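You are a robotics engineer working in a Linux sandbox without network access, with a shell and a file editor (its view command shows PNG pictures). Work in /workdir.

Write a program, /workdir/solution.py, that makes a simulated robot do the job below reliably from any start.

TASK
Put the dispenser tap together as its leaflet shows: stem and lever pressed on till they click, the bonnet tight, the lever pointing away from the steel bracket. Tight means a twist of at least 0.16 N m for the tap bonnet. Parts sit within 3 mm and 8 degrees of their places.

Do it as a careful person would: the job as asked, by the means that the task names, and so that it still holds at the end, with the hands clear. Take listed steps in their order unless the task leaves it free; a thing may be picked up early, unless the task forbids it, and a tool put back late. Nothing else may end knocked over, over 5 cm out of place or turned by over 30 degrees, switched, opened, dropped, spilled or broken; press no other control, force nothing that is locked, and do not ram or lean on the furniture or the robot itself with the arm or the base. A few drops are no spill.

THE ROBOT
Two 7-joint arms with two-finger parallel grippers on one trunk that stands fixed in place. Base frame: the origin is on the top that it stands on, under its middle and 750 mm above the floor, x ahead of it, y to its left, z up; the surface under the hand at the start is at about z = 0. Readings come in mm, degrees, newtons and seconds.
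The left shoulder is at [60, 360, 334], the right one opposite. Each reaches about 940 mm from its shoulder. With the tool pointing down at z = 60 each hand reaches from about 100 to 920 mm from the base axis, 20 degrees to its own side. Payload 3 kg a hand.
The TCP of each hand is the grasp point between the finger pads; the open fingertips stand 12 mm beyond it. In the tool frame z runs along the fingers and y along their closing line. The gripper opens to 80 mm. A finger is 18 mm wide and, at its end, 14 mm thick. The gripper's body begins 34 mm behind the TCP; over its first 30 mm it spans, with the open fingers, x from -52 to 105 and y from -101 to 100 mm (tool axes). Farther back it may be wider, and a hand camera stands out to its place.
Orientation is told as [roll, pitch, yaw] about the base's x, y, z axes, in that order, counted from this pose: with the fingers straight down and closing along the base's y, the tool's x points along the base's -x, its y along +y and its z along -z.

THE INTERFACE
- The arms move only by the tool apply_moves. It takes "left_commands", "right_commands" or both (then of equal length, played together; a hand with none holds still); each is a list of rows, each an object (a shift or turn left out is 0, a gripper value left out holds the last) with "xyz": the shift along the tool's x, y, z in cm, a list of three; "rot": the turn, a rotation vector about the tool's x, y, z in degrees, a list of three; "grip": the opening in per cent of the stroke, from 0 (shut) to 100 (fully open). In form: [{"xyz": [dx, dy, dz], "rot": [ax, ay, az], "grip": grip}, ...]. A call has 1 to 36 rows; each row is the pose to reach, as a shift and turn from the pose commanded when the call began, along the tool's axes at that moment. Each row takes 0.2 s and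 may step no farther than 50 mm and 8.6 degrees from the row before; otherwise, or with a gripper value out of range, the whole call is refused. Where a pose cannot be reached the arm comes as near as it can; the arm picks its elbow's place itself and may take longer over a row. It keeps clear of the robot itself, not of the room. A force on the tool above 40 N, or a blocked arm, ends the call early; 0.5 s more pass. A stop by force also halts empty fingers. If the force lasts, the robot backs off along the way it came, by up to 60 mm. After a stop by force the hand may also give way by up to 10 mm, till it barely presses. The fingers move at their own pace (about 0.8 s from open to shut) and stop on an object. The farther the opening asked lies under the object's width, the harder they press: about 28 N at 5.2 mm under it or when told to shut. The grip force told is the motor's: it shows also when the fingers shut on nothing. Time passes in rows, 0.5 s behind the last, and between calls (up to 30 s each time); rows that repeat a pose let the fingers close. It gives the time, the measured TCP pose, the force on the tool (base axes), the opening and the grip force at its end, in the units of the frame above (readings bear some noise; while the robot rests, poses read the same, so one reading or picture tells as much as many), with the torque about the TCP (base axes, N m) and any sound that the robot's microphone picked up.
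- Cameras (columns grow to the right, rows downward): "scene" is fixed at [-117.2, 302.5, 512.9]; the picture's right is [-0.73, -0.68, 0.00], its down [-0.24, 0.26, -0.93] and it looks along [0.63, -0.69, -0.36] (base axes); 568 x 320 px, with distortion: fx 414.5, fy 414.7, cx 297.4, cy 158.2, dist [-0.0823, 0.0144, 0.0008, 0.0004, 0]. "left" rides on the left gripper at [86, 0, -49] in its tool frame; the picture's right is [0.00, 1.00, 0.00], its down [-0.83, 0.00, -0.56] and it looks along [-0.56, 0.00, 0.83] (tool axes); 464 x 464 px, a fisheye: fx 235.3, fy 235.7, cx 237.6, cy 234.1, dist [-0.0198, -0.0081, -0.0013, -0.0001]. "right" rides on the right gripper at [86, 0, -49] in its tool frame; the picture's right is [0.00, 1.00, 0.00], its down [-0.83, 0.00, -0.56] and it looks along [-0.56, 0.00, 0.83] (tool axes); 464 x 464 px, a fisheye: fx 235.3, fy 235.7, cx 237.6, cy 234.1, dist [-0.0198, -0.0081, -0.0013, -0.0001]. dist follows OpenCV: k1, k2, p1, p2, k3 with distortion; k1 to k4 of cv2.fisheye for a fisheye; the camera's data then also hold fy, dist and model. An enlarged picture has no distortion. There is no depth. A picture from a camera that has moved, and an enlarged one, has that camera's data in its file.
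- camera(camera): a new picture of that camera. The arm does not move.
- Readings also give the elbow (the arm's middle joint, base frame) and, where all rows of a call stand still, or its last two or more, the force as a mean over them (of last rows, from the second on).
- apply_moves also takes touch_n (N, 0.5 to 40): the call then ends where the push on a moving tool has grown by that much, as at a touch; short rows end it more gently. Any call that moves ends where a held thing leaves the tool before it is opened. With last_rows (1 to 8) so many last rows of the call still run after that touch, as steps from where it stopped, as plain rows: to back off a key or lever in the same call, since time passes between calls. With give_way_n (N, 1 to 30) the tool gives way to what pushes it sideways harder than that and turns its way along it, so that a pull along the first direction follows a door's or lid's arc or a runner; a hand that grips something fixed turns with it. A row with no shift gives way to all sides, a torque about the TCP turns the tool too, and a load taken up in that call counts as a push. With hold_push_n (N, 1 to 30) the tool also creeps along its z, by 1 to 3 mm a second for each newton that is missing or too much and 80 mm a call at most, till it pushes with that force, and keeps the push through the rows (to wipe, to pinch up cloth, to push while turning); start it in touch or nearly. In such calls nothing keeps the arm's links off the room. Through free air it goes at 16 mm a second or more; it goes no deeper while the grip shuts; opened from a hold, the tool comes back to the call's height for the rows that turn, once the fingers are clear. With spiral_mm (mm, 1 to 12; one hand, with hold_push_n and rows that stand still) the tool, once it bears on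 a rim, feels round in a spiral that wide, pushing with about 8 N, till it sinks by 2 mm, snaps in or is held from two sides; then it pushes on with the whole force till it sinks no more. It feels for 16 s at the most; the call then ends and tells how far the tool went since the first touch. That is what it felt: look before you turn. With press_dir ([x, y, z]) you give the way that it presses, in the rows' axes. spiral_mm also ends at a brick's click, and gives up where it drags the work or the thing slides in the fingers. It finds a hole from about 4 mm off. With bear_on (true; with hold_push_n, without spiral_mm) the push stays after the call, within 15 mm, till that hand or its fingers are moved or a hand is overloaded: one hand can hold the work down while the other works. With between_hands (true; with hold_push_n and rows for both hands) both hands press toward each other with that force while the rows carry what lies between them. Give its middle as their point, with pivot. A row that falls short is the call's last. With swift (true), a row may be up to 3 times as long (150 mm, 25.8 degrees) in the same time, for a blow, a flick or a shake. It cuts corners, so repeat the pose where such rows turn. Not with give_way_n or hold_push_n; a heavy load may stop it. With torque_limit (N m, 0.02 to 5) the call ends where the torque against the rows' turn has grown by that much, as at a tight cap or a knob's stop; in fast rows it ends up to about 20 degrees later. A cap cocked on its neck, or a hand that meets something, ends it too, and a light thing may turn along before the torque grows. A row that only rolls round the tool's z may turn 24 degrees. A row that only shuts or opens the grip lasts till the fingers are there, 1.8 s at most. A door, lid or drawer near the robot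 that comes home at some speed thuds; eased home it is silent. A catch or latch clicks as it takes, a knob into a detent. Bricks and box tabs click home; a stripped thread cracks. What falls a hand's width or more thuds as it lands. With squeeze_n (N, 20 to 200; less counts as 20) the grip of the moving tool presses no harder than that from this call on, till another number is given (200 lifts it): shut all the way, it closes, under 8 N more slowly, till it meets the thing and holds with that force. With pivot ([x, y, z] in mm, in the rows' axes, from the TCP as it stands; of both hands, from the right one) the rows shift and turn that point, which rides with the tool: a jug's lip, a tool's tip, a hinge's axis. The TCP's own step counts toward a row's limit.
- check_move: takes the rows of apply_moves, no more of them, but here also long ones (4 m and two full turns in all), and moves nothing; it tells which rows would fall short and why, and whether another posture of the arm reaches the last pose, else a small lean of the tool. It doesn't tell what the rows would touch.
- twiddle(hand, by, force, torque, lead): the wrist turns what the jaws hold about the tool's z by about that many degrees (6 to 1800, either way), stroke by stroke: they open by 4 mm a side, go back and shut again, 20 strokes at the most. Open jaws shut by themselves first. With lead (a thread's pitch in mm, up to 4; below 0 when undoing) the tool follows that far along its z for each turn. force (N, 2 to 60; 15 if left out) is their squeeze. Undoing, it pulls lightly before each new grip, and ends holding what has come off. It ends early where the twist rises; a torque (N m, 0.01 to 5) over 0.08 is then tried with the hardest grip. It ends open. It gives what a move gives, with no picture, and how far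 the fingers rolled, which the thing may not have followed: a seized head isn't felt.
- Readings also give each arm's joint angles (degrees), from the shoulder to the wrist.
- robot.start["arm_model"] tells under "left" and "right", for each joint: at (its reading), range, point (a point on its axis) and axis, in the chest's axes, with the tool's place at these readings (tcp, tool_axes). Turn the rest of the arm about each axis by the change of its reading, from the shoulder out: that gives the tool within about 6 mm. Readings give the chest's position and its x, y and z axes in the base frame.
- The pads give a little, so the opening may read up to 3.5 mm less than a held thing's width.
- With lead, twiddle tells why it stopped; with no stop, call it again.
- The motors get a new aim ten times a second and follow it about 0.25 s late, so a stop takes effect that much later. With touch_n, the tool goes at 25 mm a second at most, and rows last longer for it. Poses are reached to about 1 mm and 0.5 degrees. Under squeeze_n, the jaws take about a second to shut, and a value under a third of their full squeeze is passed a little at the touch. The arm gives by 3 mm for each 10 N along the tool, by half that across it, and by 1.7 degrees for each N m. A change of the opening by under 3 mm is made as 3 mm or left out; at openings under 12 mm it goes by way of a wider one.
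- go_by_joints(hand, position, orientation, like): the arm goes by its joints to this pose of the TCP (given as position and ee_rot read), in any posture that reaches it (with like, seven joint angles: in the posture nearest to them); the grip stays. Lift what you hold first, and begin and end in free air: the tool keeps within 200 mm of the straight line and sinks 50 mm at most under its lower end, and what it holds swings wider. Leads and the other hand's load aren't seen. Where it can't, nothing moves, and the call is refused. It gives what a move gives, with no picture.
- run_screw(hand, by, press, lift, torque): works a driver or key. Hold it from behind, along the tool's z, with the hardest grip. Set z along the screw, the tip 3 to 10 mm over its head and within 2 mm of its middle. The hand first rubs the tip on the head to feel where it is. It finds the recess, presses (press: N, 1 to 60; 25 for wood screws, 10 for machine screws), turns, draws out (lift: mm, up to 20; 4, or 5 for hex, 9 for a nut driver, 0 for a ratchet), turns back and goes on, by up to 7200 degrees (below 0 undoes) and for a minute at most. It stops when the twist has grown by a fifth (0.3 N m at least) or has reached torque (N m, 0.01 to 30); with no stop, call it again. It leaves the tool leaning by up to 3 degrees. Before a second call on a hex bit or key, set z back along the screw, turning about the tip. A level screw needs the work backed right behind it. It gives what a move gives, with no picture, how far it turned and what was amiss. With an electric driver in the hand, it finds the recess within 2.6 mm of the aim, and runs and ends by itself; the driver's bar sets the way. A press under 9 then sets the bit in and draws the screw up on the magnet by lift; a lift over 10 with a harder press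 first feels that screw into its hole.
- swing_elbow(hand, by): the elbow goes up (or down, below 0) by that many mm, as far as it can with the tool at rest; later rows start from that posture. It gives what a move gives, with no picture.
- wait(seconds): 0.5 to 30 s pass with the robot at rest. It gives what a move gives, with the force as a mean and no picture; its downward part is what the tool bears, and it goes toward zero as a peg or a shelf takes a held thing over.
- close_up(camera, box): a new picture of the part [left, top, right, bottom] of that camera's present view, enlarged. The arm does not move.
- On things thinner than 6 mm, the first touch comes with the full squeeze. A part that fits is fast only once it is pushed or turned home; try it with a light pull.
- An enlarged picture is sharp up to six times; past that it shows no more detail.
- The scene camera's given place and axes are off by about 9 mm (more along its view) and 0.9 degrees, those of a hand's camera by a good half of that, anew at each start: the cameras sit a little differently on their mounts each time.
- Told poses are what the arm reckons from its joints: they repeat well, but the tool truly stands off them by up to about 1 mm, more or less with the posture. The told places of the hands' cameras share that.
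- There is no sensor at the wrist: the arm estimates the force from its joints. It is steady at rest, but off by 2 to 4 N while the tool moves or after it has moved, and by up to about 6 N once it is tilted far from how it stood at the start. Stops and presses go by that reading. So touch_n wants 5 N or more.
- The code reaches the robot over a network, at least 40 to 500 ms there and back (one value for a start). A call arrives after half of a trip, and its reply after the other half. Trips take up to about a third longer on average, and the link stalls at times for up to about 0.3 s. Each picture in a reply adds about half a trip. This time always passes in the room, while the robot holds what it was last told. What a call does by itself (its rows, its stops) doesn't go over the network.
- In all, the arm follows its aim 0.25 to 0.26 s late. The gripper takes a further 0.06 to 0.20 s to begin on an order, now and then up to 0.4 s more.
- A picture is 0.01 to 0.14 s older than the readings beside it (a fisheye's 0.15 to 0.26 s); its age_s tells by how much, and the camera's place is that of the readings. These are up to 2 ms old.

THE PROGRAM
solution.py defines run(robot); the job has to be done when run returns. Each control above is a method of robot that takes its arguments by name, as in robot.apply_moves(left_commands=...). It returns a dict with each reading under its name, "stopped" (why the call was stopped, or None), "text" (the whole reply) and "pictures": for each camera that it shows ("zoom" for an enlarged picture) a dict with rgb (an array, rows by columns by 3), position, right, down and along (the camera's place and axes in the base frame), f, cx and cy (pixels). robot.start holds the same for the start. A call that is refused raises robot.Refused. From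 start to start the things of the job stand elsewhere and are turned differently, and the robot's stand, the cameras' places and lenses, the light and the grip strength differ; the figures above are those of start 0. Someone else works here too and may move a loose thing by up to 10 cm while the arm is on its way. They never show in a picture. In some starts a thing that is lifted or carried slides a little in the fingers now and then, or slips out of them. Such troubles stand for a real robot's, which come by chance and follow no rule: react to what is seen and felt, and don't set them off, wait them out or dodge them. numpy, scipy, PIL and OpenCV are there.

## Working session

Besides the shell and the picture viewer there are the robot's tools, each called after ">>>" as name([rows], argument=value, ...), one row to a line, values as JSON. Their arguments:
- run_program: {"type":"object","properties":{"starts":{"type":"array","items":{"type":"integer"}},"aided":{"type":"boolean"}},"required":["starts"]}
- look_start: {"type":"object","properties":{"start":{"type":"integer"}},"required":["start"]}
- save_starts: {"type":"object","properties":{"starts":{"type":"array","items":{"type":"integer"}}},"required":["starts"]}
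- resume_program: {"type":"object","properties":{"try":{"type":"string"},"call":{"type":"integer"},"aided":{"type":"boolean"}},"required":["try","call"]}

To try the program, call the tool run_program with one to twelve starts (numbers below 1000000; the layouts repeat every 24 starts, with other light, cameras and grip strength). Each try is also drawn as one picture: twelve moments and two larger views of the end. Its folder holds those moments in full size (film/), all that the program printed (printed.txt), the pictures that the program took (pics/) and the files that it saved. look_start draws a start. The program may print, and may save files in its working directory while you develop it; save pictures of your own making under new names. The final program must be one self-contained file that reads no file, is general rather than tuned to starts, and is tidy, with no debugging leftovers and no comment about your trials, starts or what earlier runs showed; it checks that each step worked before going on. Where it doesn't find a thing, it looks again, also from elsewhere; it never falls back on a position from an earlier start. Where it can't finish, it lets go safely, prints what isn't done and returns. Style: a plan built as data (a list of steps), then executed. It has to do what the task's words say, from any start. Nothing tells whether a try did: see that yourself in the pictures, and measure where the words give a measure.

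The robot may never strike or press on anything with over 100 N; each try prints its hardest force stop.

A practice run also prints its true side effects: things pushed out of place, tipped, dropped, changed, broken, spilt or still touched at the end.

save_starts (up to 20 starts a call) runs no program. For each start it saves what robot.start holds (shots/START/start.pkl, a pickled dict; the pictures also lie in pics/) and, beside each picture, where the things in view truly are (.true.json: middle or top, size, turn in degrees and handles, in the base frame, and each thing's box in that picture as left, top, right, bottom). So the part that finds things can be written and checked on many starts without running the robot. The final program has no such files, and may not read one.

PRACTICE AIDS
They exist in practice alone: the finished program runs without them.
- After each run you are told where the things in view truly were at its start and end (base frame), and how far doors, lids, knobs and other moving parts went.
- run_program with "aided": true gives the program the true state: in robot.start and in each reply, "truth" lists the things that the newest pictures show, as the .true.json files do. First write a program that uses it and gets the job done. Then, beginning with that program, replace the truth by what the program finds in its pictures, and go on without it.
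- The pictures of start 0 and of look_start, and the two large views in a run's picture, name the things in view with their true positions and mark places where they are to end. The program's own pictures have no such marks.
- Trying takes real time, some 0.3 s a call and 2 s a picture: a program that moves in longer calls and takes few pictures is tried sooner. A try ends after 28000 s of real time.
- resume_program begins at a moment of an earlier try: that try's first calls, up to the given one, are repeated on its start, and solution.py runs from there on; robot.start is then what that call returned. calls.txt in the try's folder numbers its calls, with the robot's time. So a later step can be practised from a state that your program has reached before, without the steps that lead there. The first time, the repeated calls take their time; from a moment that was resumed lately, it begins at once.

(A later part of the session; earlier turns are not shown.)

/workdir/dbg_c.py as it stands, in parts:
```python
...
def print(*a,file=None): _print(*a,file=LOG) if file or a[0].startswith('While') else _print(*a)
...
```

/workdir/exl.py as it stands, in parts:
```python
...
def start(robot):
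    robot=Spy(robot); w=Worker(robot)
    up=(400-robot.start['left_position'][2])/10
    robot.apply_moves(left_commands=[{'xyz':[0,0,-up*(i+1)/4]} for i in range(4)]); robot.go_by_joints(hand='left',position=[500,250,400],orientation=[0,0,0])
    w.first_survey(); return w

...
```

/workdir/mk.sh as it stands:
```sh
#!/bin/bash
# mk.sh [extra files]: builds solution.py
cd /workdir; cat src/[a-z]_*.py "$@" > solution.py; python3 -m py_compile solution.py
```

```bash
cd /workdir && cat vf.py; python3 vf.py 63; head -5 runs/063_start216/calls.txt; grep -n -i "stop\|force" runs/063_start216/calls.txt | head; ls runs/063_start216
```

```text
import sys,glob,json,numpy as np
from PIL import Image, ImageDraw
TAPS={0:(338.6,-315),1:(338.6,-315),2:(288.6,-365),3:(338.6,-315),6:(338.6,-415),8:(338.6,-315),9:(338.6,-415),11:(338.6,-315),19:(288.6,-315),22:(338.6,-315)}
rows=[]
for r in sorted(glob.glob('/workdir/runs/%s_start*'%sys.argv[1])):
    s=int(r.split('start')[-1]); tap=np.array([*TAPS.get(s%24,(338.6,-215)),77.])
    fs=sorted(glob.glob(r+'/pics/*zoom.json'),key=lambda f:int(f.split('/')[-1].split('_')[0])); keep=[]
    for f in fs:
        j=json.load(open(f)); p,a=np.array(j['position']),np.array(j['along']); d=(tap-p)@a
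        u=np.array([(tap-p)@j['right'],(tap-p)@j['down']])/d*j['f']+(j['cx'],j['cy'])
        if np.linalg.norm(u-(240,205))<65 and 5.8<j['f']/d<8.5 and d>114: keep.append(f)
    rows.append((s,keep[:7]))
W=150; m=Image.new('RGB',(14*W,(len(rows)+1)//2*W))
for k,(s,fs) in enumerate(rows):
    for c,f in enumerate(fs):
        im=Image.open(f[:-4]+'png').convert('RGB')
        im=im.crop((50,50,414,414))
        im=np.array(im.resize((W,W),Image.LANCZOS)).astype(float)
        im=Image.fromarray((255*np.clip(im/np.percentile(im,99.5),0,1)**0.7).astype('uint8'))
        ImageDraw.Draw(im).text((3,3),'%d %s'%(s,f.split('/')[-1][:3]),fill=(255,0,255)); m.paste(im,((k%2*7+c)*W,k//2*W))
m.save('/workdir/v/m1.png')
1 1.2 s wait
2 3.6 s apply_moves
3 5.9 s go_by_joints
4 7.6 s apply_moves
5 7.9 s close_up
calls.txt
film
film.png
pics
printed.txt
solution.pyTraceback (most recent call last):
    fh = fp.fileno()
         ^^^^^^^^^
AttributeError: '_idat' object has no attribute 'fileno'

During handling of the above exception, another exception occurred:

Traceback (most recent call last):
  File "/workdir/vf.py", line 21, in <module>
    m.save('/workdir/v/m1.png')
    ~~~~~~^^^^^^^^^^^^^^^^^^^^^
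ValueError: cannot write empty image
```

View /workdir/v/m1.png

View /workdir/runs/063_start216/film.png

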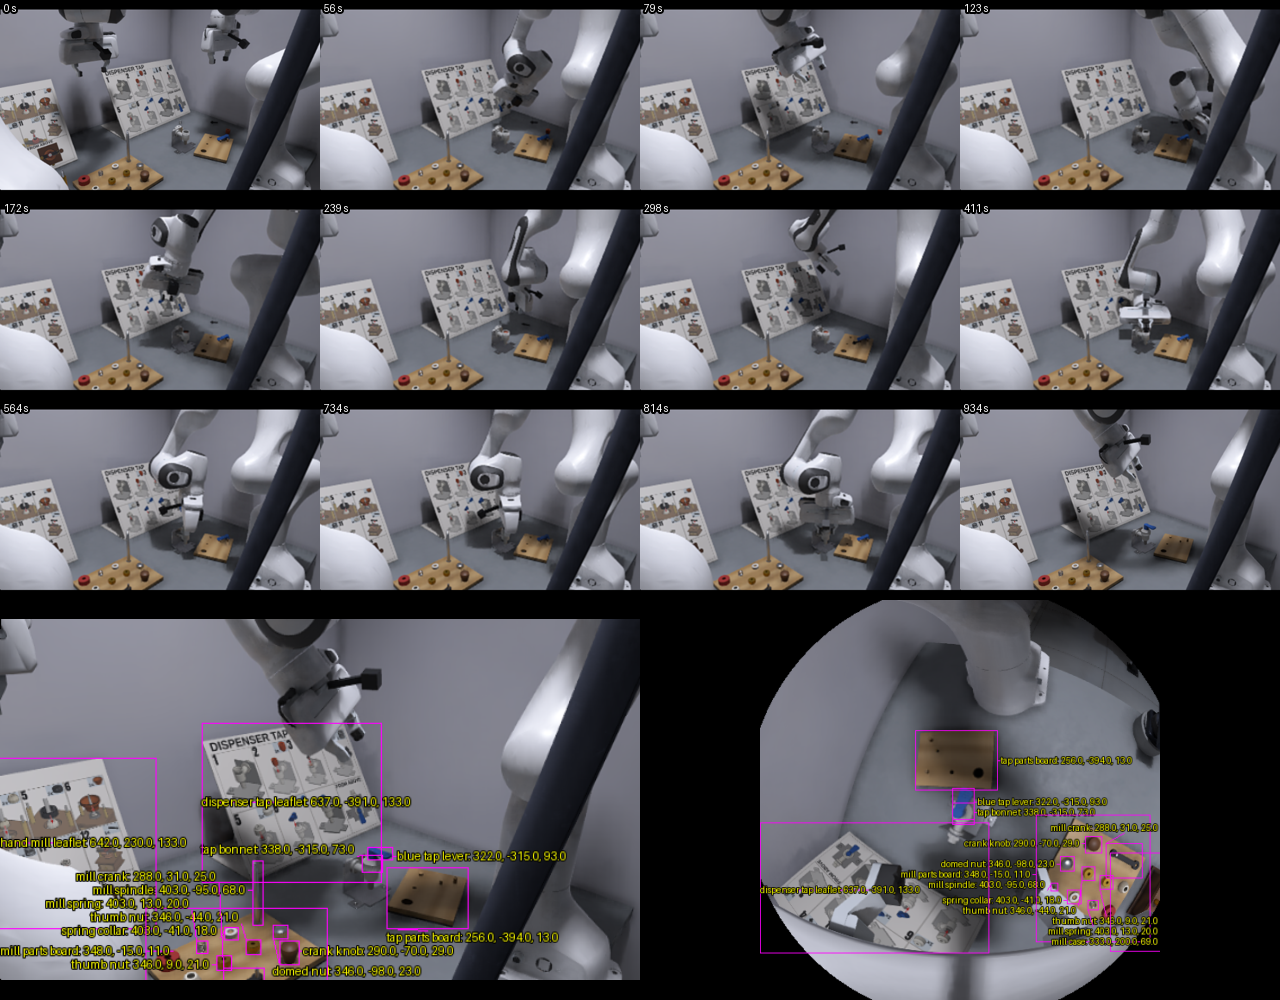

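```bash
cd /workdir && python3 vf.py 063; ./mk.sh dbg.py
```

```text
(no output)
```

View /workdir/v/m1.png

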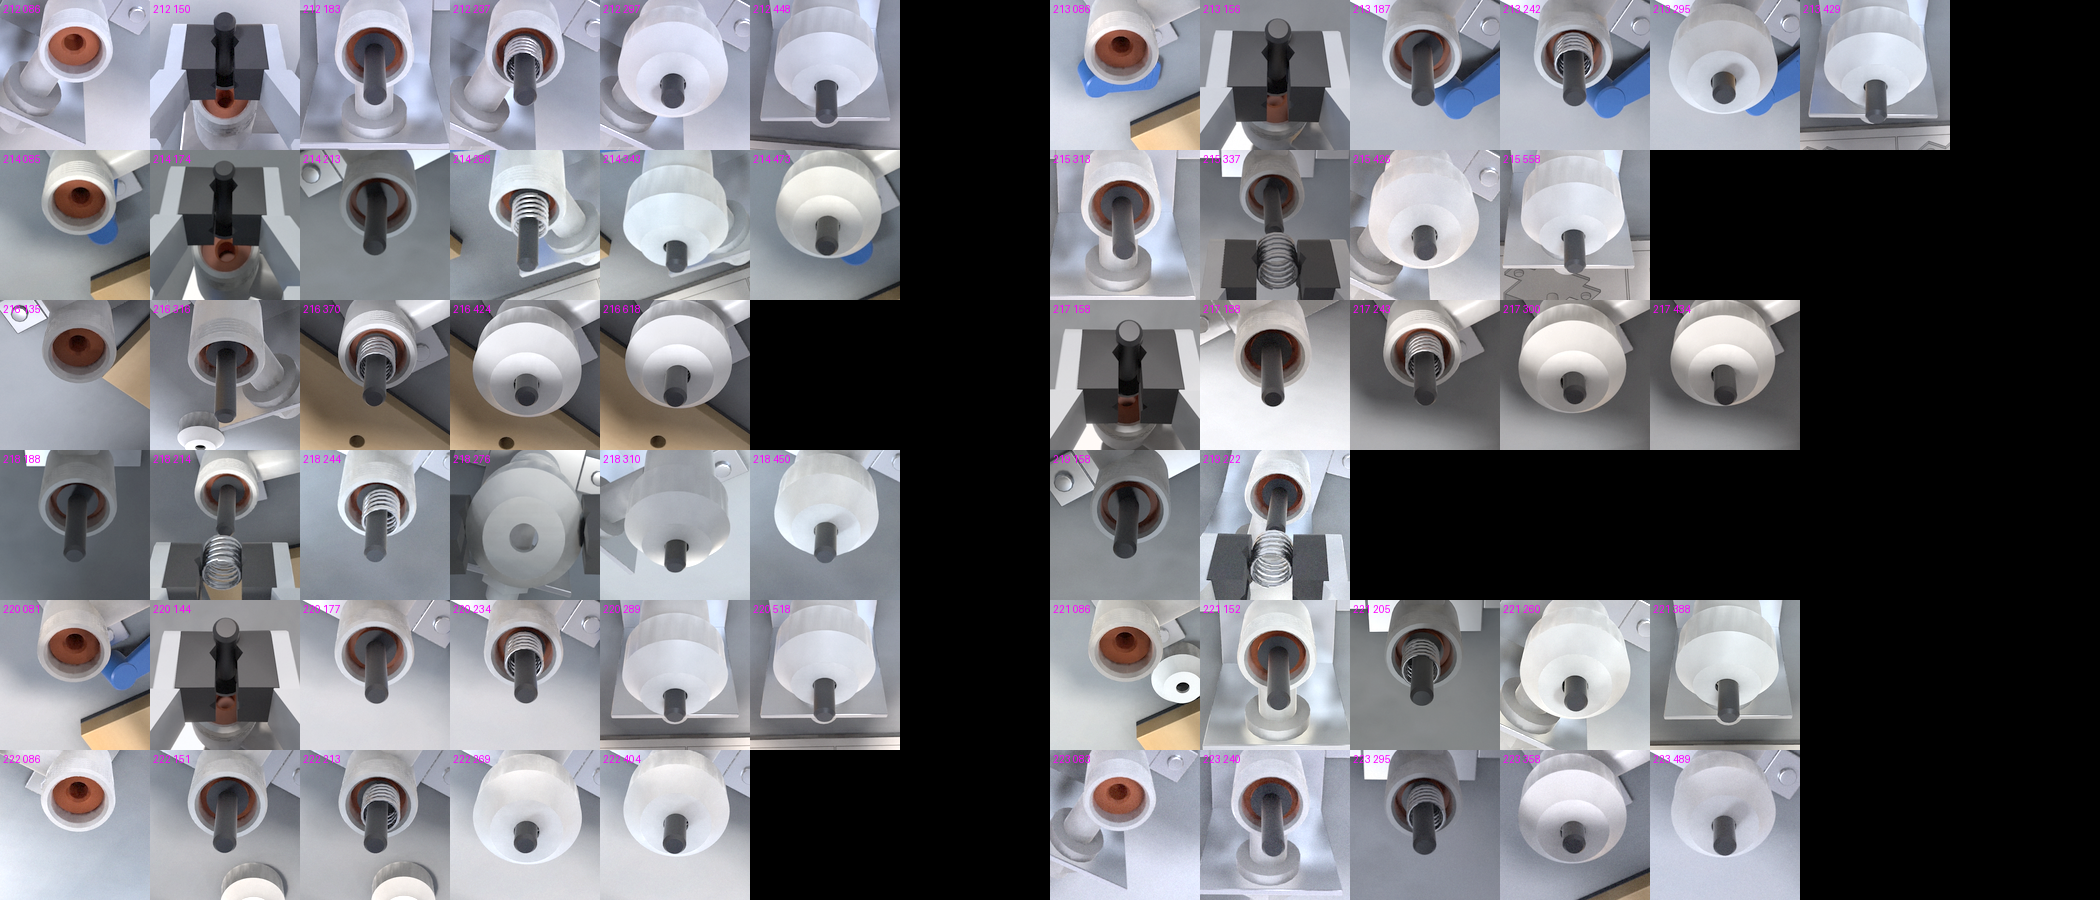

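>>> run_program(starts=[216])

```text
start 216: the program ran to its end; ended at 706 s after 470 calls; force stops 0; side effects: none; picture: runs/064_start216/film.png
truly, at the start (base frame, mm): seal cup middle [284.0, -540.0, 10.0], turned 161.0 degrees; tap spring middle [496.0, -467.0, 6.0], turned 37.0 degrees; valve stem middle [385.0, -584.0, 6.0], turned -176.0 degrees; tap bonnet middle [453.0, -408.0, 10.0], turned -152.0 degrees; blue tap lever middle [255.0, -455.0, 20.0], turned 144.0 degrees; mill spindle middle [403.0, -95.0, 68.0], turned -90.0 degrees; spring collar middle [403.0, -41.0, 18.0], turned -90.0 degrees; mill spring middle [403.0, 13.0, 20.0], turned -90.0 degrees; tap parts board middle [256.0, -394.0, 13.0], turned -69.0 degrees; grind ring middle [406.0, 67.0, 21.0], turned -90.0 degrees; domed nut middle [346.0, -98.0, 23.0], turned -90.0 degrees; thumb nut middle [346.0, -44.0, 21.0], turned -90.0 degrees; thumb nut middle [346.0, 9.0, 21.0], turned -90.0 degrees; mill parts board middle [348.0, -15.0, 11.0], turned -90.0 degrees; hand mill leaflet middle [642.0, 230.0, 133.0], turned -90.0 degrees; cone burr middle [342.0, 65.0, 23.0], turned -90.0 degrees
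truly, at the end (base frame, mm): tap spring middle [338.0, -316.0, 74.0], turned -94.0 degrees; tap bonnet middle [338.0, -315.0, 73.0], turned 85.0 degrees; blue tap lever middle [323.0, -315.0, 93.0], turned -90.0 degrees; mill spindle middle [403.0, -95.0, 68.0], turned -90.0 degrees; domed nut middle [346.0, -98.0, 23.0], turned -90.0 degrees; crank knob middle [290.0, -70.0, 29.0], turned -90.0 degrees; hand mill leaflet middle [642.0, 230.0, 133.0], turned -90.0 degrees; tap parts board middle [256.0, -394.0, 13.0], turned -69.0 degrees; thumb nut middle [346.0, -44.0, 21.0], turned -90.0 degrees; spring collar middle [403.0, -41.0, 18.0], turned -90.0 degrees; mill parts board middle [348.0, -15.0, 11.0], turned -90.0 degrees; thumb nut middle [346.0, 9.0, 21.0], turned -90.0 degrees; mill spring middle [403.0, 13.0, 20.0], turned -90.0 degrees; mill case middle [333.0, 200.0, 69.0], turned -90.0 degrees; dispenser tap leaflet middle [637.0, -391.0, 133.0], turned -89.0 degrees; mill crank middle [288.0, 31.0, 25.0], turned -90.0 degrees
The tap is assembled.
```

```bash
cd /workdir && awk '{d=$2-p; p=$2; printf "%s:%s%.1f ", $1, substr($4,1,2), d} END{print ""}' runs/063_start216/calls.txt | fold -w 220 | head -32; cat > solution.py <<'E'
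def run(robot):
    print(robot.start["text"][-1500:])
E
```

```text
1:wa1.2 2:ap2.4 3:go2.3 4:ap1.7 5:cl0.3 6:ap1.8 7:cl0.3 8:go2.4 9:ca0.4 10:cl0.5 11:cl0.5 12:cl0.5 13:cl0.5 14:cl0.4 15:cl0.5 16:cl0.5 17:go1.9 18:ca0.3 19:cl0.5 20:cl0.5 21:cl0.4 22:cl0.5 23:cl0.5 24:cl0.5 25:cl0.4 26:g
o2.6 27:ca0.3 28:cl0.4 29:cl0.5 30:cl0.5 31:cl0.4 32:cl0.5 33:cl0.5 34:cl0.5 35:ap22.4 36:go2.9 37:go2.4 38:go1.8 39:ap1.2 40:cl0.3 41:ap3.8 42:go2.0 43:go2.0 44:go1.9 45:go1.9 46:go1.6 47:go1.6 48:ca0.2 49:cl0.5 50:cl0.
5 51:cl0.4 52:cl0.5 53:cl0.4 54:cl0.5 55:go2.4 56:go1.9 57:ca0.4 58:cl0.4 59:cl0.5 60:cl0.5 61:cl0.4 62:cl0.6 63:cl0.4 64:go2.2 65:go1.7 66:ca0.3 67:cl0.4 68:cl0.5 69:cl0.5 70:cl0.4 71:cl0.5 72:cl0.5 73:ap11.2 74:go2.3 7
5:go1.8 76:go1.8 77:go1.8 78:go1.9 79:ap1.3 80:cl0.2 81:ap2.0 82:cl0.3 83:ap2.2 84:ap1.7 85:ap1.4 86:ap1.6 87:ap1.2 88:cl0.3 89:ap3.5 90:go1.4 91:go1.4 92:go2.7 93:ap1.2 94:cl0.3 95:ap2.1 96:ap1.2 97:cl0.3 98:ap2.0 99:ap
1.5 100:ap1.2 101:ap1.2 102:ap1.2 103:ap1.2 104:ap1.3 105:ap1.2 106:ap1.2 107:ap1.5 108:ap2.0 109:ap1.6 110:go1.4 111:go1.9 112:go2.9 113:ap1.2 114:cl0.3 115:ap7.1 116:go2.0 117:go2.0 118:go2.2 119:go2.0 120:go2.0 121:ap
1.3 122:cl0.3 123:ap2.0 124:cl0.3 125:ap2.2 126:ap1.6 127:ap1.5 128:ap1.4 129:cl0.3 130:ap3.6 131:go2.9 132:go3.2 133:ap1.2 134:cl0.3 135:ap2.3 136:ap1.8 137:ap1.6 138:ap1.4 139:ap1.4 140:ap2.6 141:ap2.4 142:go2.2 143:go
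2.0 144:go1.9 145:go2.0 146:go2.0 147:go3.1 148:go2.5 149:ap1.2 150:cl0.3 151:ap1.9 152:go1.8 153:go1.9 154:go1.8 155:ap1.2 156:cl0.3 157:ap2.0 158:cl0.4 159:ap2.2 160:ap1.6 161:ap1.4 162:ap1.4 163:cl0.3 164:ap3.3 165:go
2.1 166:go1.8 167:go1.8 168:go2.1 169:go2.1 170:ap2.0 171:go1.7 172:go1.6 173:ca0.3 174:cl0.5 175:cl0.5 176:cl0.5 177:cl0.4 178:cl0.5 179:cl0.5 180:go2.3 181:ca0.3 182:cl0.4 183:cl0.5 184:cl0.4 185:cl0.5 186:cl0.4 187:cl
0.5 188:go2.2 189:go1.6 190:ca0.3 191:cl0.5 192:cl0.4 193:cl0.7 194:cl0.5 195:cl0.4 196:cl0.5 197:ap10.6 198:go2.2 199:go2.8 200:go2.2 201:ap1.2 202:cl0.4 203:ap2.0 204:cl0.3 205:ap2.2 206:ap1.6 207:ap1.4 208:ap1.7 209:c
l0.3 210:ap3.5 211:go4.0 212:go1.8 213:go1.9 214:go2.1 215:go1.8 216:go1.9 217:ap1.2 218:cl0.3 219:ap2.2 220:ap1.8 221:ap1.6 222:ap1.5 223:ap1.2 224:ap1.7 225:ap2.6 226:ap2.3 227:go2.8 228:go2.8 229:go1.7 230:go1.8 231:g
o1.8 232:ap1.3 233:cl0.4 234:ap2.0 235:cl0.3 236:ap2.2 237:ap1.6 238:ap1.4 239:ap1.4 240:cl0.4 241:ap3.3 242:go5.9 243:go1.8 244:go3.0 245:go1.9 246:go2.0 247:go1.4 248:ap1.2 249:cl0.3 250:ap1.9 251:ap1.2 252:cl0.3 253:a
p2.1 254:ap1.2 255:ap1.2 256:ap1.2 257:ap1.2 258:ap1.3 259:ap1.2 260:ap1.2 261:ap1.2 262:ap1.2 263:ap1.2 264:ap1.2 265:ap1.3 266:ap1.1 267:ap1.3 268:ap1.2 269:ap1.2 270:ap1.2 271:ap1.9 272:ap2.2 273:ap1.7 274:go1.6 275:g
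o3.8 276:ap1.2 277:cl0.3 278:ap3.0 279:go1.7 280:go2.4 281:go1.8 282:ap1.2 283:cl0.3 284:ap2.0 285:cl0.4 286:ap2.2 287:ap1.6 288:ap1.4 289:ap1.4 290:cl0.4 291:ap3.7 292:go3.2 293:go2.1 294:go1.9 295:go2.0 296:go2.0 297:g
o1.6 298:ap1.3 299:cl0.3 300:ap2.0 301:ap1.3 302:cl0.3 303:ap2.3 304:ap1.4 305:ap1.2 306:ap1.2 307:ap1.2 308:ap1.3 309:ap1.2 310:ap1.2 311:ap1.2 312:ap1.1 313:ap1.2 314:ap1.2 315:ap1.3 316:ap1.2 317:ap1.2 318:ap1.3 319:a
p1.2 320:ap1.2 321:ap1.2 322:ap1.4 323:ap2.7 324:ap1.7 325:go1.7 326:go1.6 327:ap1.2 328:cl0.4 329:ap3.0 330:go1.8 331:go1.9 332:ap1.2 333:cl0.4 334:ap2.0 335:cl0.3 336:ap2.3 337:ap1.6 338:ap1.4 339:ap1.4 340:cl0.3 341:a
p3.6 342:go2.3 343:go1.8 344:go1.5 345:ap1.2 346:cl0.3 347:ap2.0 348:ap1.2 349:cl0.3 350:ap2.2 351:ap1.4 352:ap1.2 353:ap1.2 354:ap1.3 355:ap1.2 356:ap1.2 357:ap1.2 358:ap1.2 359:ap1.2 360:ap1.2 361:ap1.3 362:ap1.2 363:a
p1.2 364:ap1.2 365:ap1.4 366:ap1.2 367:ap1.2 368:ap1.2 369:ap1.2 370:ap1.3 371:ap1.1 372:ap1.2 373:ap2.1 374:ap2.8 375:ap1.5 376:go1.5 377:ap1.2 378:cl0.3 379:ap1.9 380:go1.7 381:go2.0 382:go2.1 383:ap1.2 384:ap1.9 385:a
p1.8 386:ap1.4 387:ap1.4 388:ap1.9 389:ap2.8 390:ap1.2 391:ap1.2 392:ap1.2 393:ap1.3 394:ap1.2 395:ap1.3 396:ap1.2 397:ap1.3 398:ap1.3 399:ap1.3 400:ap1.2 401:ap1.2 402:ap1.2 403:ap1.2 404:ap1.2 405:ap1.2 406:ap1.2 407:a
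p1.9 408:ap1.9 409:ap4.0 410:ap1.4 411:ap2.2 412:ap1.4 413:ap2.9 414:ap1.4 415:ap2.2 416:ap1.9 417:ap1.3 418:ap1.3 419:ap1.2 420:ap1.2 421:ap1.2 422:ap1.2 423:ap1.3 424:ap1.1 425:ap1.3 426:ap2.6 427:ap1.6 428:ap1.3 429:a
p1.2 430:ap1.2 431:ap1.2 432:ap1.2 433:ap1.3 434:ap1.2 435:ap1.2 436:ap1.8 437:ap1.7 438:ap2.8 439:ap1.4 440:ap2.2 441:ap1.4 442:ap1.4 443:ap1.3 444:ap1.2 445:ap1.2 446:ap1.2 447:ap1.2 448:ap1.2 449:ap1.2 450:ap1.2 451:a
p1.5 452:ap1.2 453:ap1.3 454:ap1.2 455:ap1.2 456:ap1.2 457:ap1.3 458:ap1.3 459:ap1.2 460:ap1.2 461:ap1.6 462:ap2.9 463:ap1.4 464:ap2.2 465:ap1.6 466:ap3.6 467:ap1.4 468:ap2.3 469:ap1.5 470:ap1.8 471:ap1.2 472:ap1.2 473:a
p1.2 474:ap1.2 475:ap1.2 476:ap1.2 477:ap1.2 478:ap1.2 479:ap1.2 480:ap1.3 481:ap1.2 482:ap1.2 483:ap1.2 484:ap1.2 485:ap1.2 486:ap1.3 487:ap1.2 488:ap1.4 489:ap1.2 490:ap1.2 491:ap1.3 492:ap1.2 493:ap1.2 494:ap1.2 495:a
p1.2 496:ap1.4 497:ap1.8 498:ap1.5 499:ap2.8 500:ap1.4 501:ap2.3 502:ap1.5 503:ap2.8 504:ap1.2 505:ap1.2 506:ap1.2 507:ap1.2 508:ap1.2 509:ap1.3 510:ap1.1 511:ap1.3 512:ap1.4 513:ap1.2 514:ap1.2 515:ap1.2 516:ap1.3 517:a
p1.2 518:ap1.2 519:ap1.2 520:ap1.2 521:ap2.3 522:ap1.6 523:ap1.2 524:ap1.3 525:ap1.2 526:ap1.2 527:ap1.2 528:ap1.2 529:ap1.3 530:ap1.2 531:ap1.2 532:ap1.4 533:ap1.2 534:ap1.2 535:ap1.2 536:ap1.2 537:ap1.2 538:ap1.3 539:a
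p1.2 540:ap1.2 541:ap1.2 542:ap1.6 543:ap1.2 544:ap1.2 545:ap1.2 546:ap1.2 547:ap1.2 548:ap1.2 549:ap1.2 550:ap1.2 551:ap1.3 552:ap1.4 553:ap1.2 554:ap1.3 555:ap1.2 556:ap1.2 557:ap1.2 558:ap1.2 559:ap1.2 560:ap1.2 561:a
p2.9 562:ap1.4 563:go1.9 564:ap1.2 565:cl0.3 566:ap4.3 567:go2.1 568:go1.9 569:go2.0 570:ap1.2 571:cl0.3 572:ap1.8 573:cl0.3 574:ap2.4 575:ap1.6 576:ap1.5 577:ap1.6 578:cl0.3 579:ap3.6 580:go1.8 581:go1.4 582:go2.0 583:g
o1.9 584:ap1.2 585:cl0.3 586:go1.9 587:ap1.3 588:cl0.3 589:ap2.2 590:ap1.2 591:cl0.4 592:ap2.2 593:ap1.2 594:ap1.2 595:ap1.3 596:ap1.3 597:ap1.2 598:ap1.2 599:ap1.3 600:ap1.2 601:ap1.2 602:ap1.3 603:ap1.2 604:ap1.2 605:a
p1.3 606:ap1.2 607:ap1.2 608:ap1.2 609:ap1.2 610:ap1.2 611:ap1.9 612:ap2.2 613:ap1.6 614:go2.3 615:go2.1 616:go2.0 617:ap1.2 618:cl0.3 619:go2.0 620:go1.6 621:go2.1 622:go2.0 623:go1.9 624:go1.7 
```

>>> resume_program(try="063_start216", call=320)

```text
start 216: the program ran to its end; ended at 494 s after 0 calls; force stops 1, the hardest at 40 N; side effects: tap spring is still touched; picture: runs/065_start216/film.png
truly, at the start (base frame, mm): seal cup middle [284.0, -540.0, 10.0], turned 161.0 degrees; tap spring middle [496.0, -467.0, 6.0], turned 37.0 degrees; valve stem middle [385.0, -584.0, 6.0], turned -176.0 degrees; tap bonnet middle [453.0, -408.0, 10.0], turned -152.0 degrees; blue tap lever middle [255.0, -455.0, 20.0], turned 144.0 degrees; mill spindle middle [403.0, -95.0, 68.0], turned -90.0 degrees; spring collar middle [403.0, -41.0, 18.0], turned -90.0 degrees; mill spring middle [403.0, 13.0, 20.0], turned -90.0 degrees; tap parts board middle [256.0, -394.0, 13.0], turned -69.0 degrees; grind ring middle [406.0, 67.0, 21.0], turned -90.0 degrees; domed nut middle [346.0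, -98.0, 23.0], turned -90.0 degrees; thumb nut middle [346.0, -44.0, 21.0], turned -90.0 degrees; thumb nut middle [346.0, 9.0, 21.0], turned -90.0 degrees; mill parts board middle [348.0, -15.0, 11.0], turned -90.0 degrees; hand mill leaflet middle [642.0, 230.0, 133.0], turned -90.0 degrees; cone burr middle [342.0, 65.0, 23.0], turned -90.0 degrees
truly, at the end (base frame, mm): tap spring middle [340.0, -315.0, 78.0], turned -128.0 degrees; valve stem middle [338.0, -315.0, 77.0], turned -59.0 degrees; tap bonnet middle [453.0, -408.0, 10.0], turned -152.0 degrees; blue tap lever middle [255.0, -455.0, 20.0], turned 144.0 degrees; tap parts board middle [256.0, -394.0, 13.0], turned -69.0 degrees; domed nut middle [346.0, -98.0, 23.0], turned -90.0 degrees; mill spindle middle [403.0, -95.0, 68.0], turned -90.0 degrees; crank knob middle [290.0, -70.0, 29.0], turned -90.0 degrees; thumb nut middle [346.0, -44.0, 21.0], turned -90.0 degrees; spring collar middle [403.0, -41.0, 18.0], turned -90.0 degrees; dispenser tap leaflet middle [637.0, -391.0, 133.0], turned -89.0 degrees; mill parts board middle [348.0, -15.0, 11.0], turned -90.0 degrees; thumb nut middle [346.0, 9.0, 21.0], turned -90.0 degrees; mill spring middle [403.0, 13.0, 20.0], turned -90.0 degrees; hand mill leaflet middle [642.0, 230.0, 133.0], turned -90.0 degrees; mill crank middle [288.0, 31.0, 25.0], turned -90.0 degrees
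clock: 493.4
left_position: [499.9, 250.0, 399.7]
left_ee_rot: [-0.1, 0.1, -0.1]
left_wrist_force: [0.8, 0.8, -0.6]
left_torque: [0.01, 0.0, -0.14]
left_opening: 79.9
left_grip_force: 0.0
left_joint angles: [8.0, -18.8, 5.4, 128.6, 1.9, 70.2, 12.3]
left_elbow: [34.9, 355.9, 659.9]
right_position: [339.6, -315.2, 86.4]
right_ee_rot: [0.0, 1.2, -179.6]
right_wrist_force: [-0.8, 0.7, 1.1]
right_torque: [-0.06, -0.31, -0.01]
right_opening: 12.6
right_grip_force: 35.8
right_joint angles: [-34.0, 18.1, 53.7, 149.9, 139.5, -23.2, 55.7]
right_elbow: [217.0, -386.0, 619.1]
right joints allow a turn about the tool's z of: [90.0, -290.0]
chest position: [0.1, -0.0, 334.0]
chest axes: [[1.0, 0.0, 0.0], [0.0, 1.0, 0.0], [0.0, 0.0, 1.0]]
stops so far: 1, the hardest at 40 N
```

```bash
cd /workdir && cat > solution.py <<'E'
def run(robot):
    print("\n".join(l for l in robot.start["text"].splitlines() if not l.startswith(("left", "chest"))))
E
```

```text
(no output)
```

>>> resume_program(try="063_start216", call=250)

```text
start 216: the program ran to its end; ended at 392 s after 0 calls; force stops 1, the hardest at 40 N; side effects: tap stem is still touched; picture: runs/066_start216/film.png
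truly, at the start (base frame, mm): seal cup middle [284.0, -540.0, 10.0], turned 161.0 degrees; tap spring middle [496.0, -467.0, 6.0], turned 37.0 degrees; valve stem middle [385.0, -584.0, 6.0], turned -176.0 degrees; tap bonnet middle [453.0, -408.0, 10.0], turned -152.0 degrees; blue tap lever middle [255.0, -455.0, 20.0], turned 144.0 degrees; mill spindle middle [403.0, -95.0, 68.0], turned -90.0 degrees; spring collar middle [403.0, -41.0, 18.0], turned -90.0 degrees; mill spring middle [403.0, 13.0, 20.0], turned -90.0 degrees; tap parts board middle [256.0, -394.0, 13.0], turned -69.0 degrees; grind ring middle [406.0, 67.0, 21.0], turned -90.0 degrees; domed nut middle [346.0, -98.0, 23.0], turned -90.0 degrees; thumb nut middle [346.0, -44.0, 21.0], turned -90.0 degrees; thumb nut middle [346.0, 9.0, 21.0], turned -90.0 degrees; mill parts board middle [348.0, -15.0, 11.0], turned -90.0 degrees; hand mill leaflet middle [642.0, 230.0, 133.0], turned -90.0 degrees; cone burr middle [342.0, 65.0, 23.0], turned -90.0 degrees
truly, at the end (base frame, mm): seal cup middle [338.0, -314.0, 56.0], turned 114.0 degrees; tap spring middle [496.0, -467.0, 6.0], turned 37.0 degrees; valve stem middle [338.0, -315.0, 104.0], turned -59.0 degrees; tap bonnet middle [453.0, -408.0, 10.0], turned -152.0 degrees; blue tap lever middle [255.0, -455.0, 20.0], turned 144.0 degrees; tap parts board middle [256.0, -394.0, 13.0], turned -69.0 degrees; mill spindle middle [403.0, -95.0, 68.0], turned -90.0 degrees; domed nut middle [346.0, -98.0, 23.0], turned -90.0 degrees; crank knob middle [290.0, -70.0, 29.0], turned -90.0 degrees; thumb nut middle [346.0, -44.0, 21.0], turned -90.0 degrees; dispenser tap leaflet middle [637.0, -391.0, 133.0], turned -89.0 degrees; spring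 collar middle [403.0, -41.0, 18.0], turned -90.0 degrees; mill parts board middle [348.0, -15.0, 11.0], turned -90.0 degrees; thumb nut middle [346.0, 9.0, 21.0], turned -90.0 degrees; hand mill leaflet middle [642.0, 230.0, 133.0], turned -90.0 degrees; mill spring middle [403.0, 13.0, 20.0], turned -90.0 degrees
clock: 392.1
right_position: [344.7, -321.3, 113.2]
right_ee_rot: [-1.6, 75.8, -46.5]
right_wrist_force: [-2.0, 0.8, -1.2]
right_torque: [0.03, -0.03, -0.38]
right_opening: 5.8
right_grip_force: 35.8
right_joint angles: [-18.9, 25.4, 4.9, 135.8, 28.7, 91.2, 11.6]
right_elbow: [261.0, -421.0, 584.1]
right joints allow a turn about the tool's z of: [110.0, -280.0]
stops so far: 1, the hardest at 40 N
```

>>> resume_program(try="063_start216", call=165)

```text
start 216: the program ran to its end; ended at 257 s after 0 calls; force stops 1, the hardest at 40 N; side effects: tap stem is still touched; picture: runs/067_start216/film.png
truly, at the start (base frame, mm): seal cup middle [284.0, -540.0, 10.0], turned 161.0 degrees; tap spring middle [496.0, -467.0, 6.0], turned 37.0 degrees; valve stem middle [385.0, -584.0, 6.0], turned -176.0 degrees; tap bonnet middle [453.0, -408.0, 10.0], turned -152.0 degrees; blue tap lever middle [255.0, -455.0, 20.0], turned 144.0 degrees; mill spindle middle [403.0, -95.0, 68.0], turned -90.0 degrees; spring collar middle [403.0, -41.0, 18.0], turned -90.0 degrees; mill spring middle [403.0, 13.0, 20.0], turned -90.0 degrees; tap parts board middle [256.0, -394.0, 13.0], turned -69.0 degrees; grind ring middle [406.0, 67.0, 21.0], turned -90.0 degrees; domed nut middle [346.0, -98.0, 23.0], turned -90.0 degrees; thumb nut middle [346.0, -44.0, 21.0], turned -90.0 degrees; thumb nut middle [346.0, 9.0, 21.0], turned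 -90.0 degrees; mill parts board middle [348.0, -15.0, 11.0], turned -90.0 degrees; hand mill leaflet middle [642.0, 230.0, 133.0], turned -90.0 degrees; cone burr middle [342.0, 65.0, 23.0], turned -90.0 degrees
truly, at the end (base frame, mm): tap spring middle [496.0, -467.0, 6.0], turned 37.0 degrees; valve stem middle [401.0, -522.0, 73.0], turned 132.0 degrees; tap bonnet middle [453.0, -408.0, 10.0], turned -152.0 degrees; blue tap lever middle [255.0, -455.0, 20.0], turned 144.0 degrees; tap parts board middle [256.0, -394.0, 13.0], turned -69.0 degrees; dispenser tap leaflet middle [637.0, -391.0, 133.0], turned -89.0 degrees; hand mill leaflet middle [642.0, 230.0, 133.0], turned -90.0 degrees; mill case middle [333.0, 200.0, 69.0], turned -90.0 degrees; ring burr middle [423.0, 355.0, 9.0], turned -90.0 degrees; grind ring middle [406.0, 67.0, 21.0], turned -90.0 degrees; mill spindle middle [403.0, -95.0, 68.0], turned -90.0 degrees; domed nut middle [346.0, -98.0, 23.0], turned -90.0 degrees; cone burr middle [342.0, 65.0, 23.0], turned -90.0 degrees
clock: 256.8
right_position: [395.8, -526.2, 79.7]
right_ee_rot: [2.2, -2.4, 35.8]
right_wrist_force: [-1.0, -1.9, 0.8]
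right_torque: [-0.01, -0.3, -0.13]
right_opening: 5.4
right_grip_force: 35.8
right_joint angles: [10.5, 7.6, -32.8, 158.7, 25.7, 17.1, -82.6]
right_elbow: [177.0, -384.0, 638.1]
stops so far: 1, the hardest at 40 N
```

>>> resume_program(try="063_start216", call=106)

```text
start 216: the program ran to its end; ended at 150 s after 0 calls; force stops 1, the hardest at 40 N; side effects: tap seal is still touched; picture: runs/068_start216/film.png
truly, at the start (base frame, mm): seal cup middle [284.0, -540.0, 10.0], turned 161.0 degrees; tap spring middle [496.0, -467.0, 6.0], turned 37.0 degrees; valve stem middle [385.0, -584.0, 6.0], turned -176.0 degrees; tap bonnet middle [453.0, -408.0, 10.0], turned -152.0 degrees; blue tap lever middle [255.0, -455.0, 20.0], turned 144.0 degrees; mill spindle middle [403.0, -95.0, 68.0], turned -90.0 degrees; spring collar middle [403.0, -41.0, 18.0], turned -90.0 degrees; mill spring middle [403.0, 13.0, 20.0], turned -90.0 degrees; tap parts board middle [256.0, -394.0, 13.0], turned -69.0 degrees; grind ring middle [406.0, 67.0, 21.0], turned -90.0 degrees; domed nut middle [346.0, -98.0, 23.0], turned -90.0 degrees; thumb nut middle [346.0, -44.0, 21.0], turned -90.0 degrees; thumb nut middle [346.0, 9.0, 21.0], turned -90.0 degrees; mill parts board middle [348.0, -15.0, 11.0], turned -90.0 degrees; hand mill leaflet middle [642.0, 230.0, 133.0], turned -90.0 degrees; cone burr middle [342.0, 65.0, 23.0], turned -90.0 degrees
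truly, at the end (base frame, mm): seal cup middle [339.0, -315.0, 75.0], turned 121.0 degrees; tap spring middle [496.0, -467.0, 6.0], turned 37.0 degrees; valve stem middle [385.0, -584.0, 6.0], turned -176.0 degrees; tap bonnet middle [453.0, -408.0, 10.0], turned -152.0 degrees; blue tap lever middle [255.0, -455.0, 20.0], turned 144.0 degrees; tap parts board middle [256.0, -394.0, 13.0], turned -69.0 degrees; domed nut middle [346.0, -98.0, 23.0], turned -90.0 degrees; mill spindle middle [403.0, -95.0, 68.0], turned -90.0 degrees; crank knob middle [290.0, -70.0, 29.0], turned -90.0 degrees; thumb nut middle [346.0, -44.0, 21.0], turned -90.0 degrees; spring collar middle [403.0, -41.0, 18.0], turned -90.0 degrees; dispenser tap leaflet middle [637.0, -391.0, 133.0], turned -89.0 degrees; mill parts board middle [348.0, -15.0, 11.0], turned -90.0 degrees; thumb nut middle [346.0, 9.0, 21.0], turned -90.0 degrees; mill spring middle [403.0, 13.0, 20.0], turned -90.0 degrees; hand mill leaflet middle [642.0, 230.0, 133.0], turned -90.0 degrees
clock: 150.3
right_position: [342.2, -313.7, 88.3]
right_ee_rot: [-1.0, 26.8, 14.7]
right_wrist_force: [-0.5, 0.1, 1.8]
right_torque: [-0.22, -0.29, -0.06]
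right_opening: 12.6
right_grip_force: 30.2
right_joint angles: [104.9, -18.6, -100.4, 157.0, -28.8, 51.5, 17.8]
right_elbow: [168.0, -450.0, 629.1]
right joints allow a turn about the tool's z of: [110.0, -260.0]
stops so far: 1, the hardest at 40 N
```

>>> resume_program(try="063_start216", call=86)

```text
start 216: the program ran to its end; ended at 123 s after 0 calls; force stops 1, the hardest at 40 N; side effects: tap seal is still touched; picture: runs/069_start216/film.png
truly, at the start (base frame, mm): seal cup middle [284.0, -540.0, 10.0], turned 161.0 degrees; tap spring middle [496.0, -467.0, 6.0], turned 37.0 degrees; valve stem middle [385.0, -584.0, 6.0], turned -176.0 degrees; tap bonnet middle [453.0, -408.0, 10.0], turned -152.0 degrees; blue tap lever middle [255.0, -455.0, 20.0], turned 144.0 degrees; mill spindle middle [403.0, -95.0, 68.0], turned -90.0 degrees; spring collar middle [403.0, -41.0, 18.0], turned -90.0 degrees; mill spring middle [403.0, 13.0, 20.0], turned -90.0 degrees; tap parts board middle [256.0, -394.0, 13.0], turned -69.0 degrees; grind ring middle [406.0, 67.0, 21.0], turned -90.0 degrees; domed nut middle [346.0, -98.0, 23.0], turned -90.0 degrees; thumb nut middle [346.0, -44.0, 21.0], turned -90.0 degrees; thumb nut middle [346.0, 9.0, 21.0], turned -90.0 degrees; mill parts board middle [348.0, -15.0, 11.0], turned -90.0 degrees; hand mill leaflet middle [642.0, 230.0, 133.0], turned -90.0 degrees; cone burr middle [342.0, 65.0, 23.0], turned -90.0 degrees
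truly, at the end (base frame, mm): seal cup middle [243.0, -571.0, 10.0], turned 174.0 degrees; tap spring middle [496.0, -467.0, 6.0], turned 37.0 degrees; valve stem middle [385.0, -584.0, 6.0], turned -176.0 degrees; tap bonnet middle [453.0, -408.0, 10.0], turned -152.0 degrees; blue tap lever middle [255.0, -455.0, 20.0], turned 144.0 degrees; tap parts board middle [256.0, -394.0, 13.0], turned -69.0 degrees; hand mill leaflet middle [642.0, 230.0, 133.0], turned -90.0 degrees; mill case middle [333.0, 200.0, 69.0], turned -90.0 degrees; ring burr middle [423.0, 355.0, 9.0], turned -90.0 degrees; dispenser tap leaflet middle [637.0, -391.0, 133.0], turned -89.0 degrees; grind ring middle [406.0, 67.0, 21.0], turned -90.0 degrees; cone burr middle [342.0, 65.0, 23.0], turned -90.0 degrees
clock: 122.7
right_position: [245.1, -567.9, 23.2]
right_ee_rot: [0.5, 29.9, 67.8]
right_wrist_force: [-2.5, 3.2, 4.3]
right_mean force: [-0.74, 1.62, 1.54]
right_torque: [-0.17, -0.37, -0.03]
right_opening: 12.9
right_grip_force: 30.9
right_joint angles: [27.5, 37.5, -61.7, 156.0, -118.9, -3.0, 23.7]
right_elbow: [292.1, -321.1, 561.0]
right joints allow a turn about the tool's z of: [120.0, -280.0]
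stops so far: 1, the hardest at 40 N
stopped in row 2 (right hand): the force on the tool passed its limit at 40 N (the readings are from after the stop); the commanded pose is now the measured one
```

```bash
cd /workdir && ./mk.sh && cmp solution.py final_d.py && cmp solution.py runs/063_start212/solution.py && echo same
```

```text
same
```

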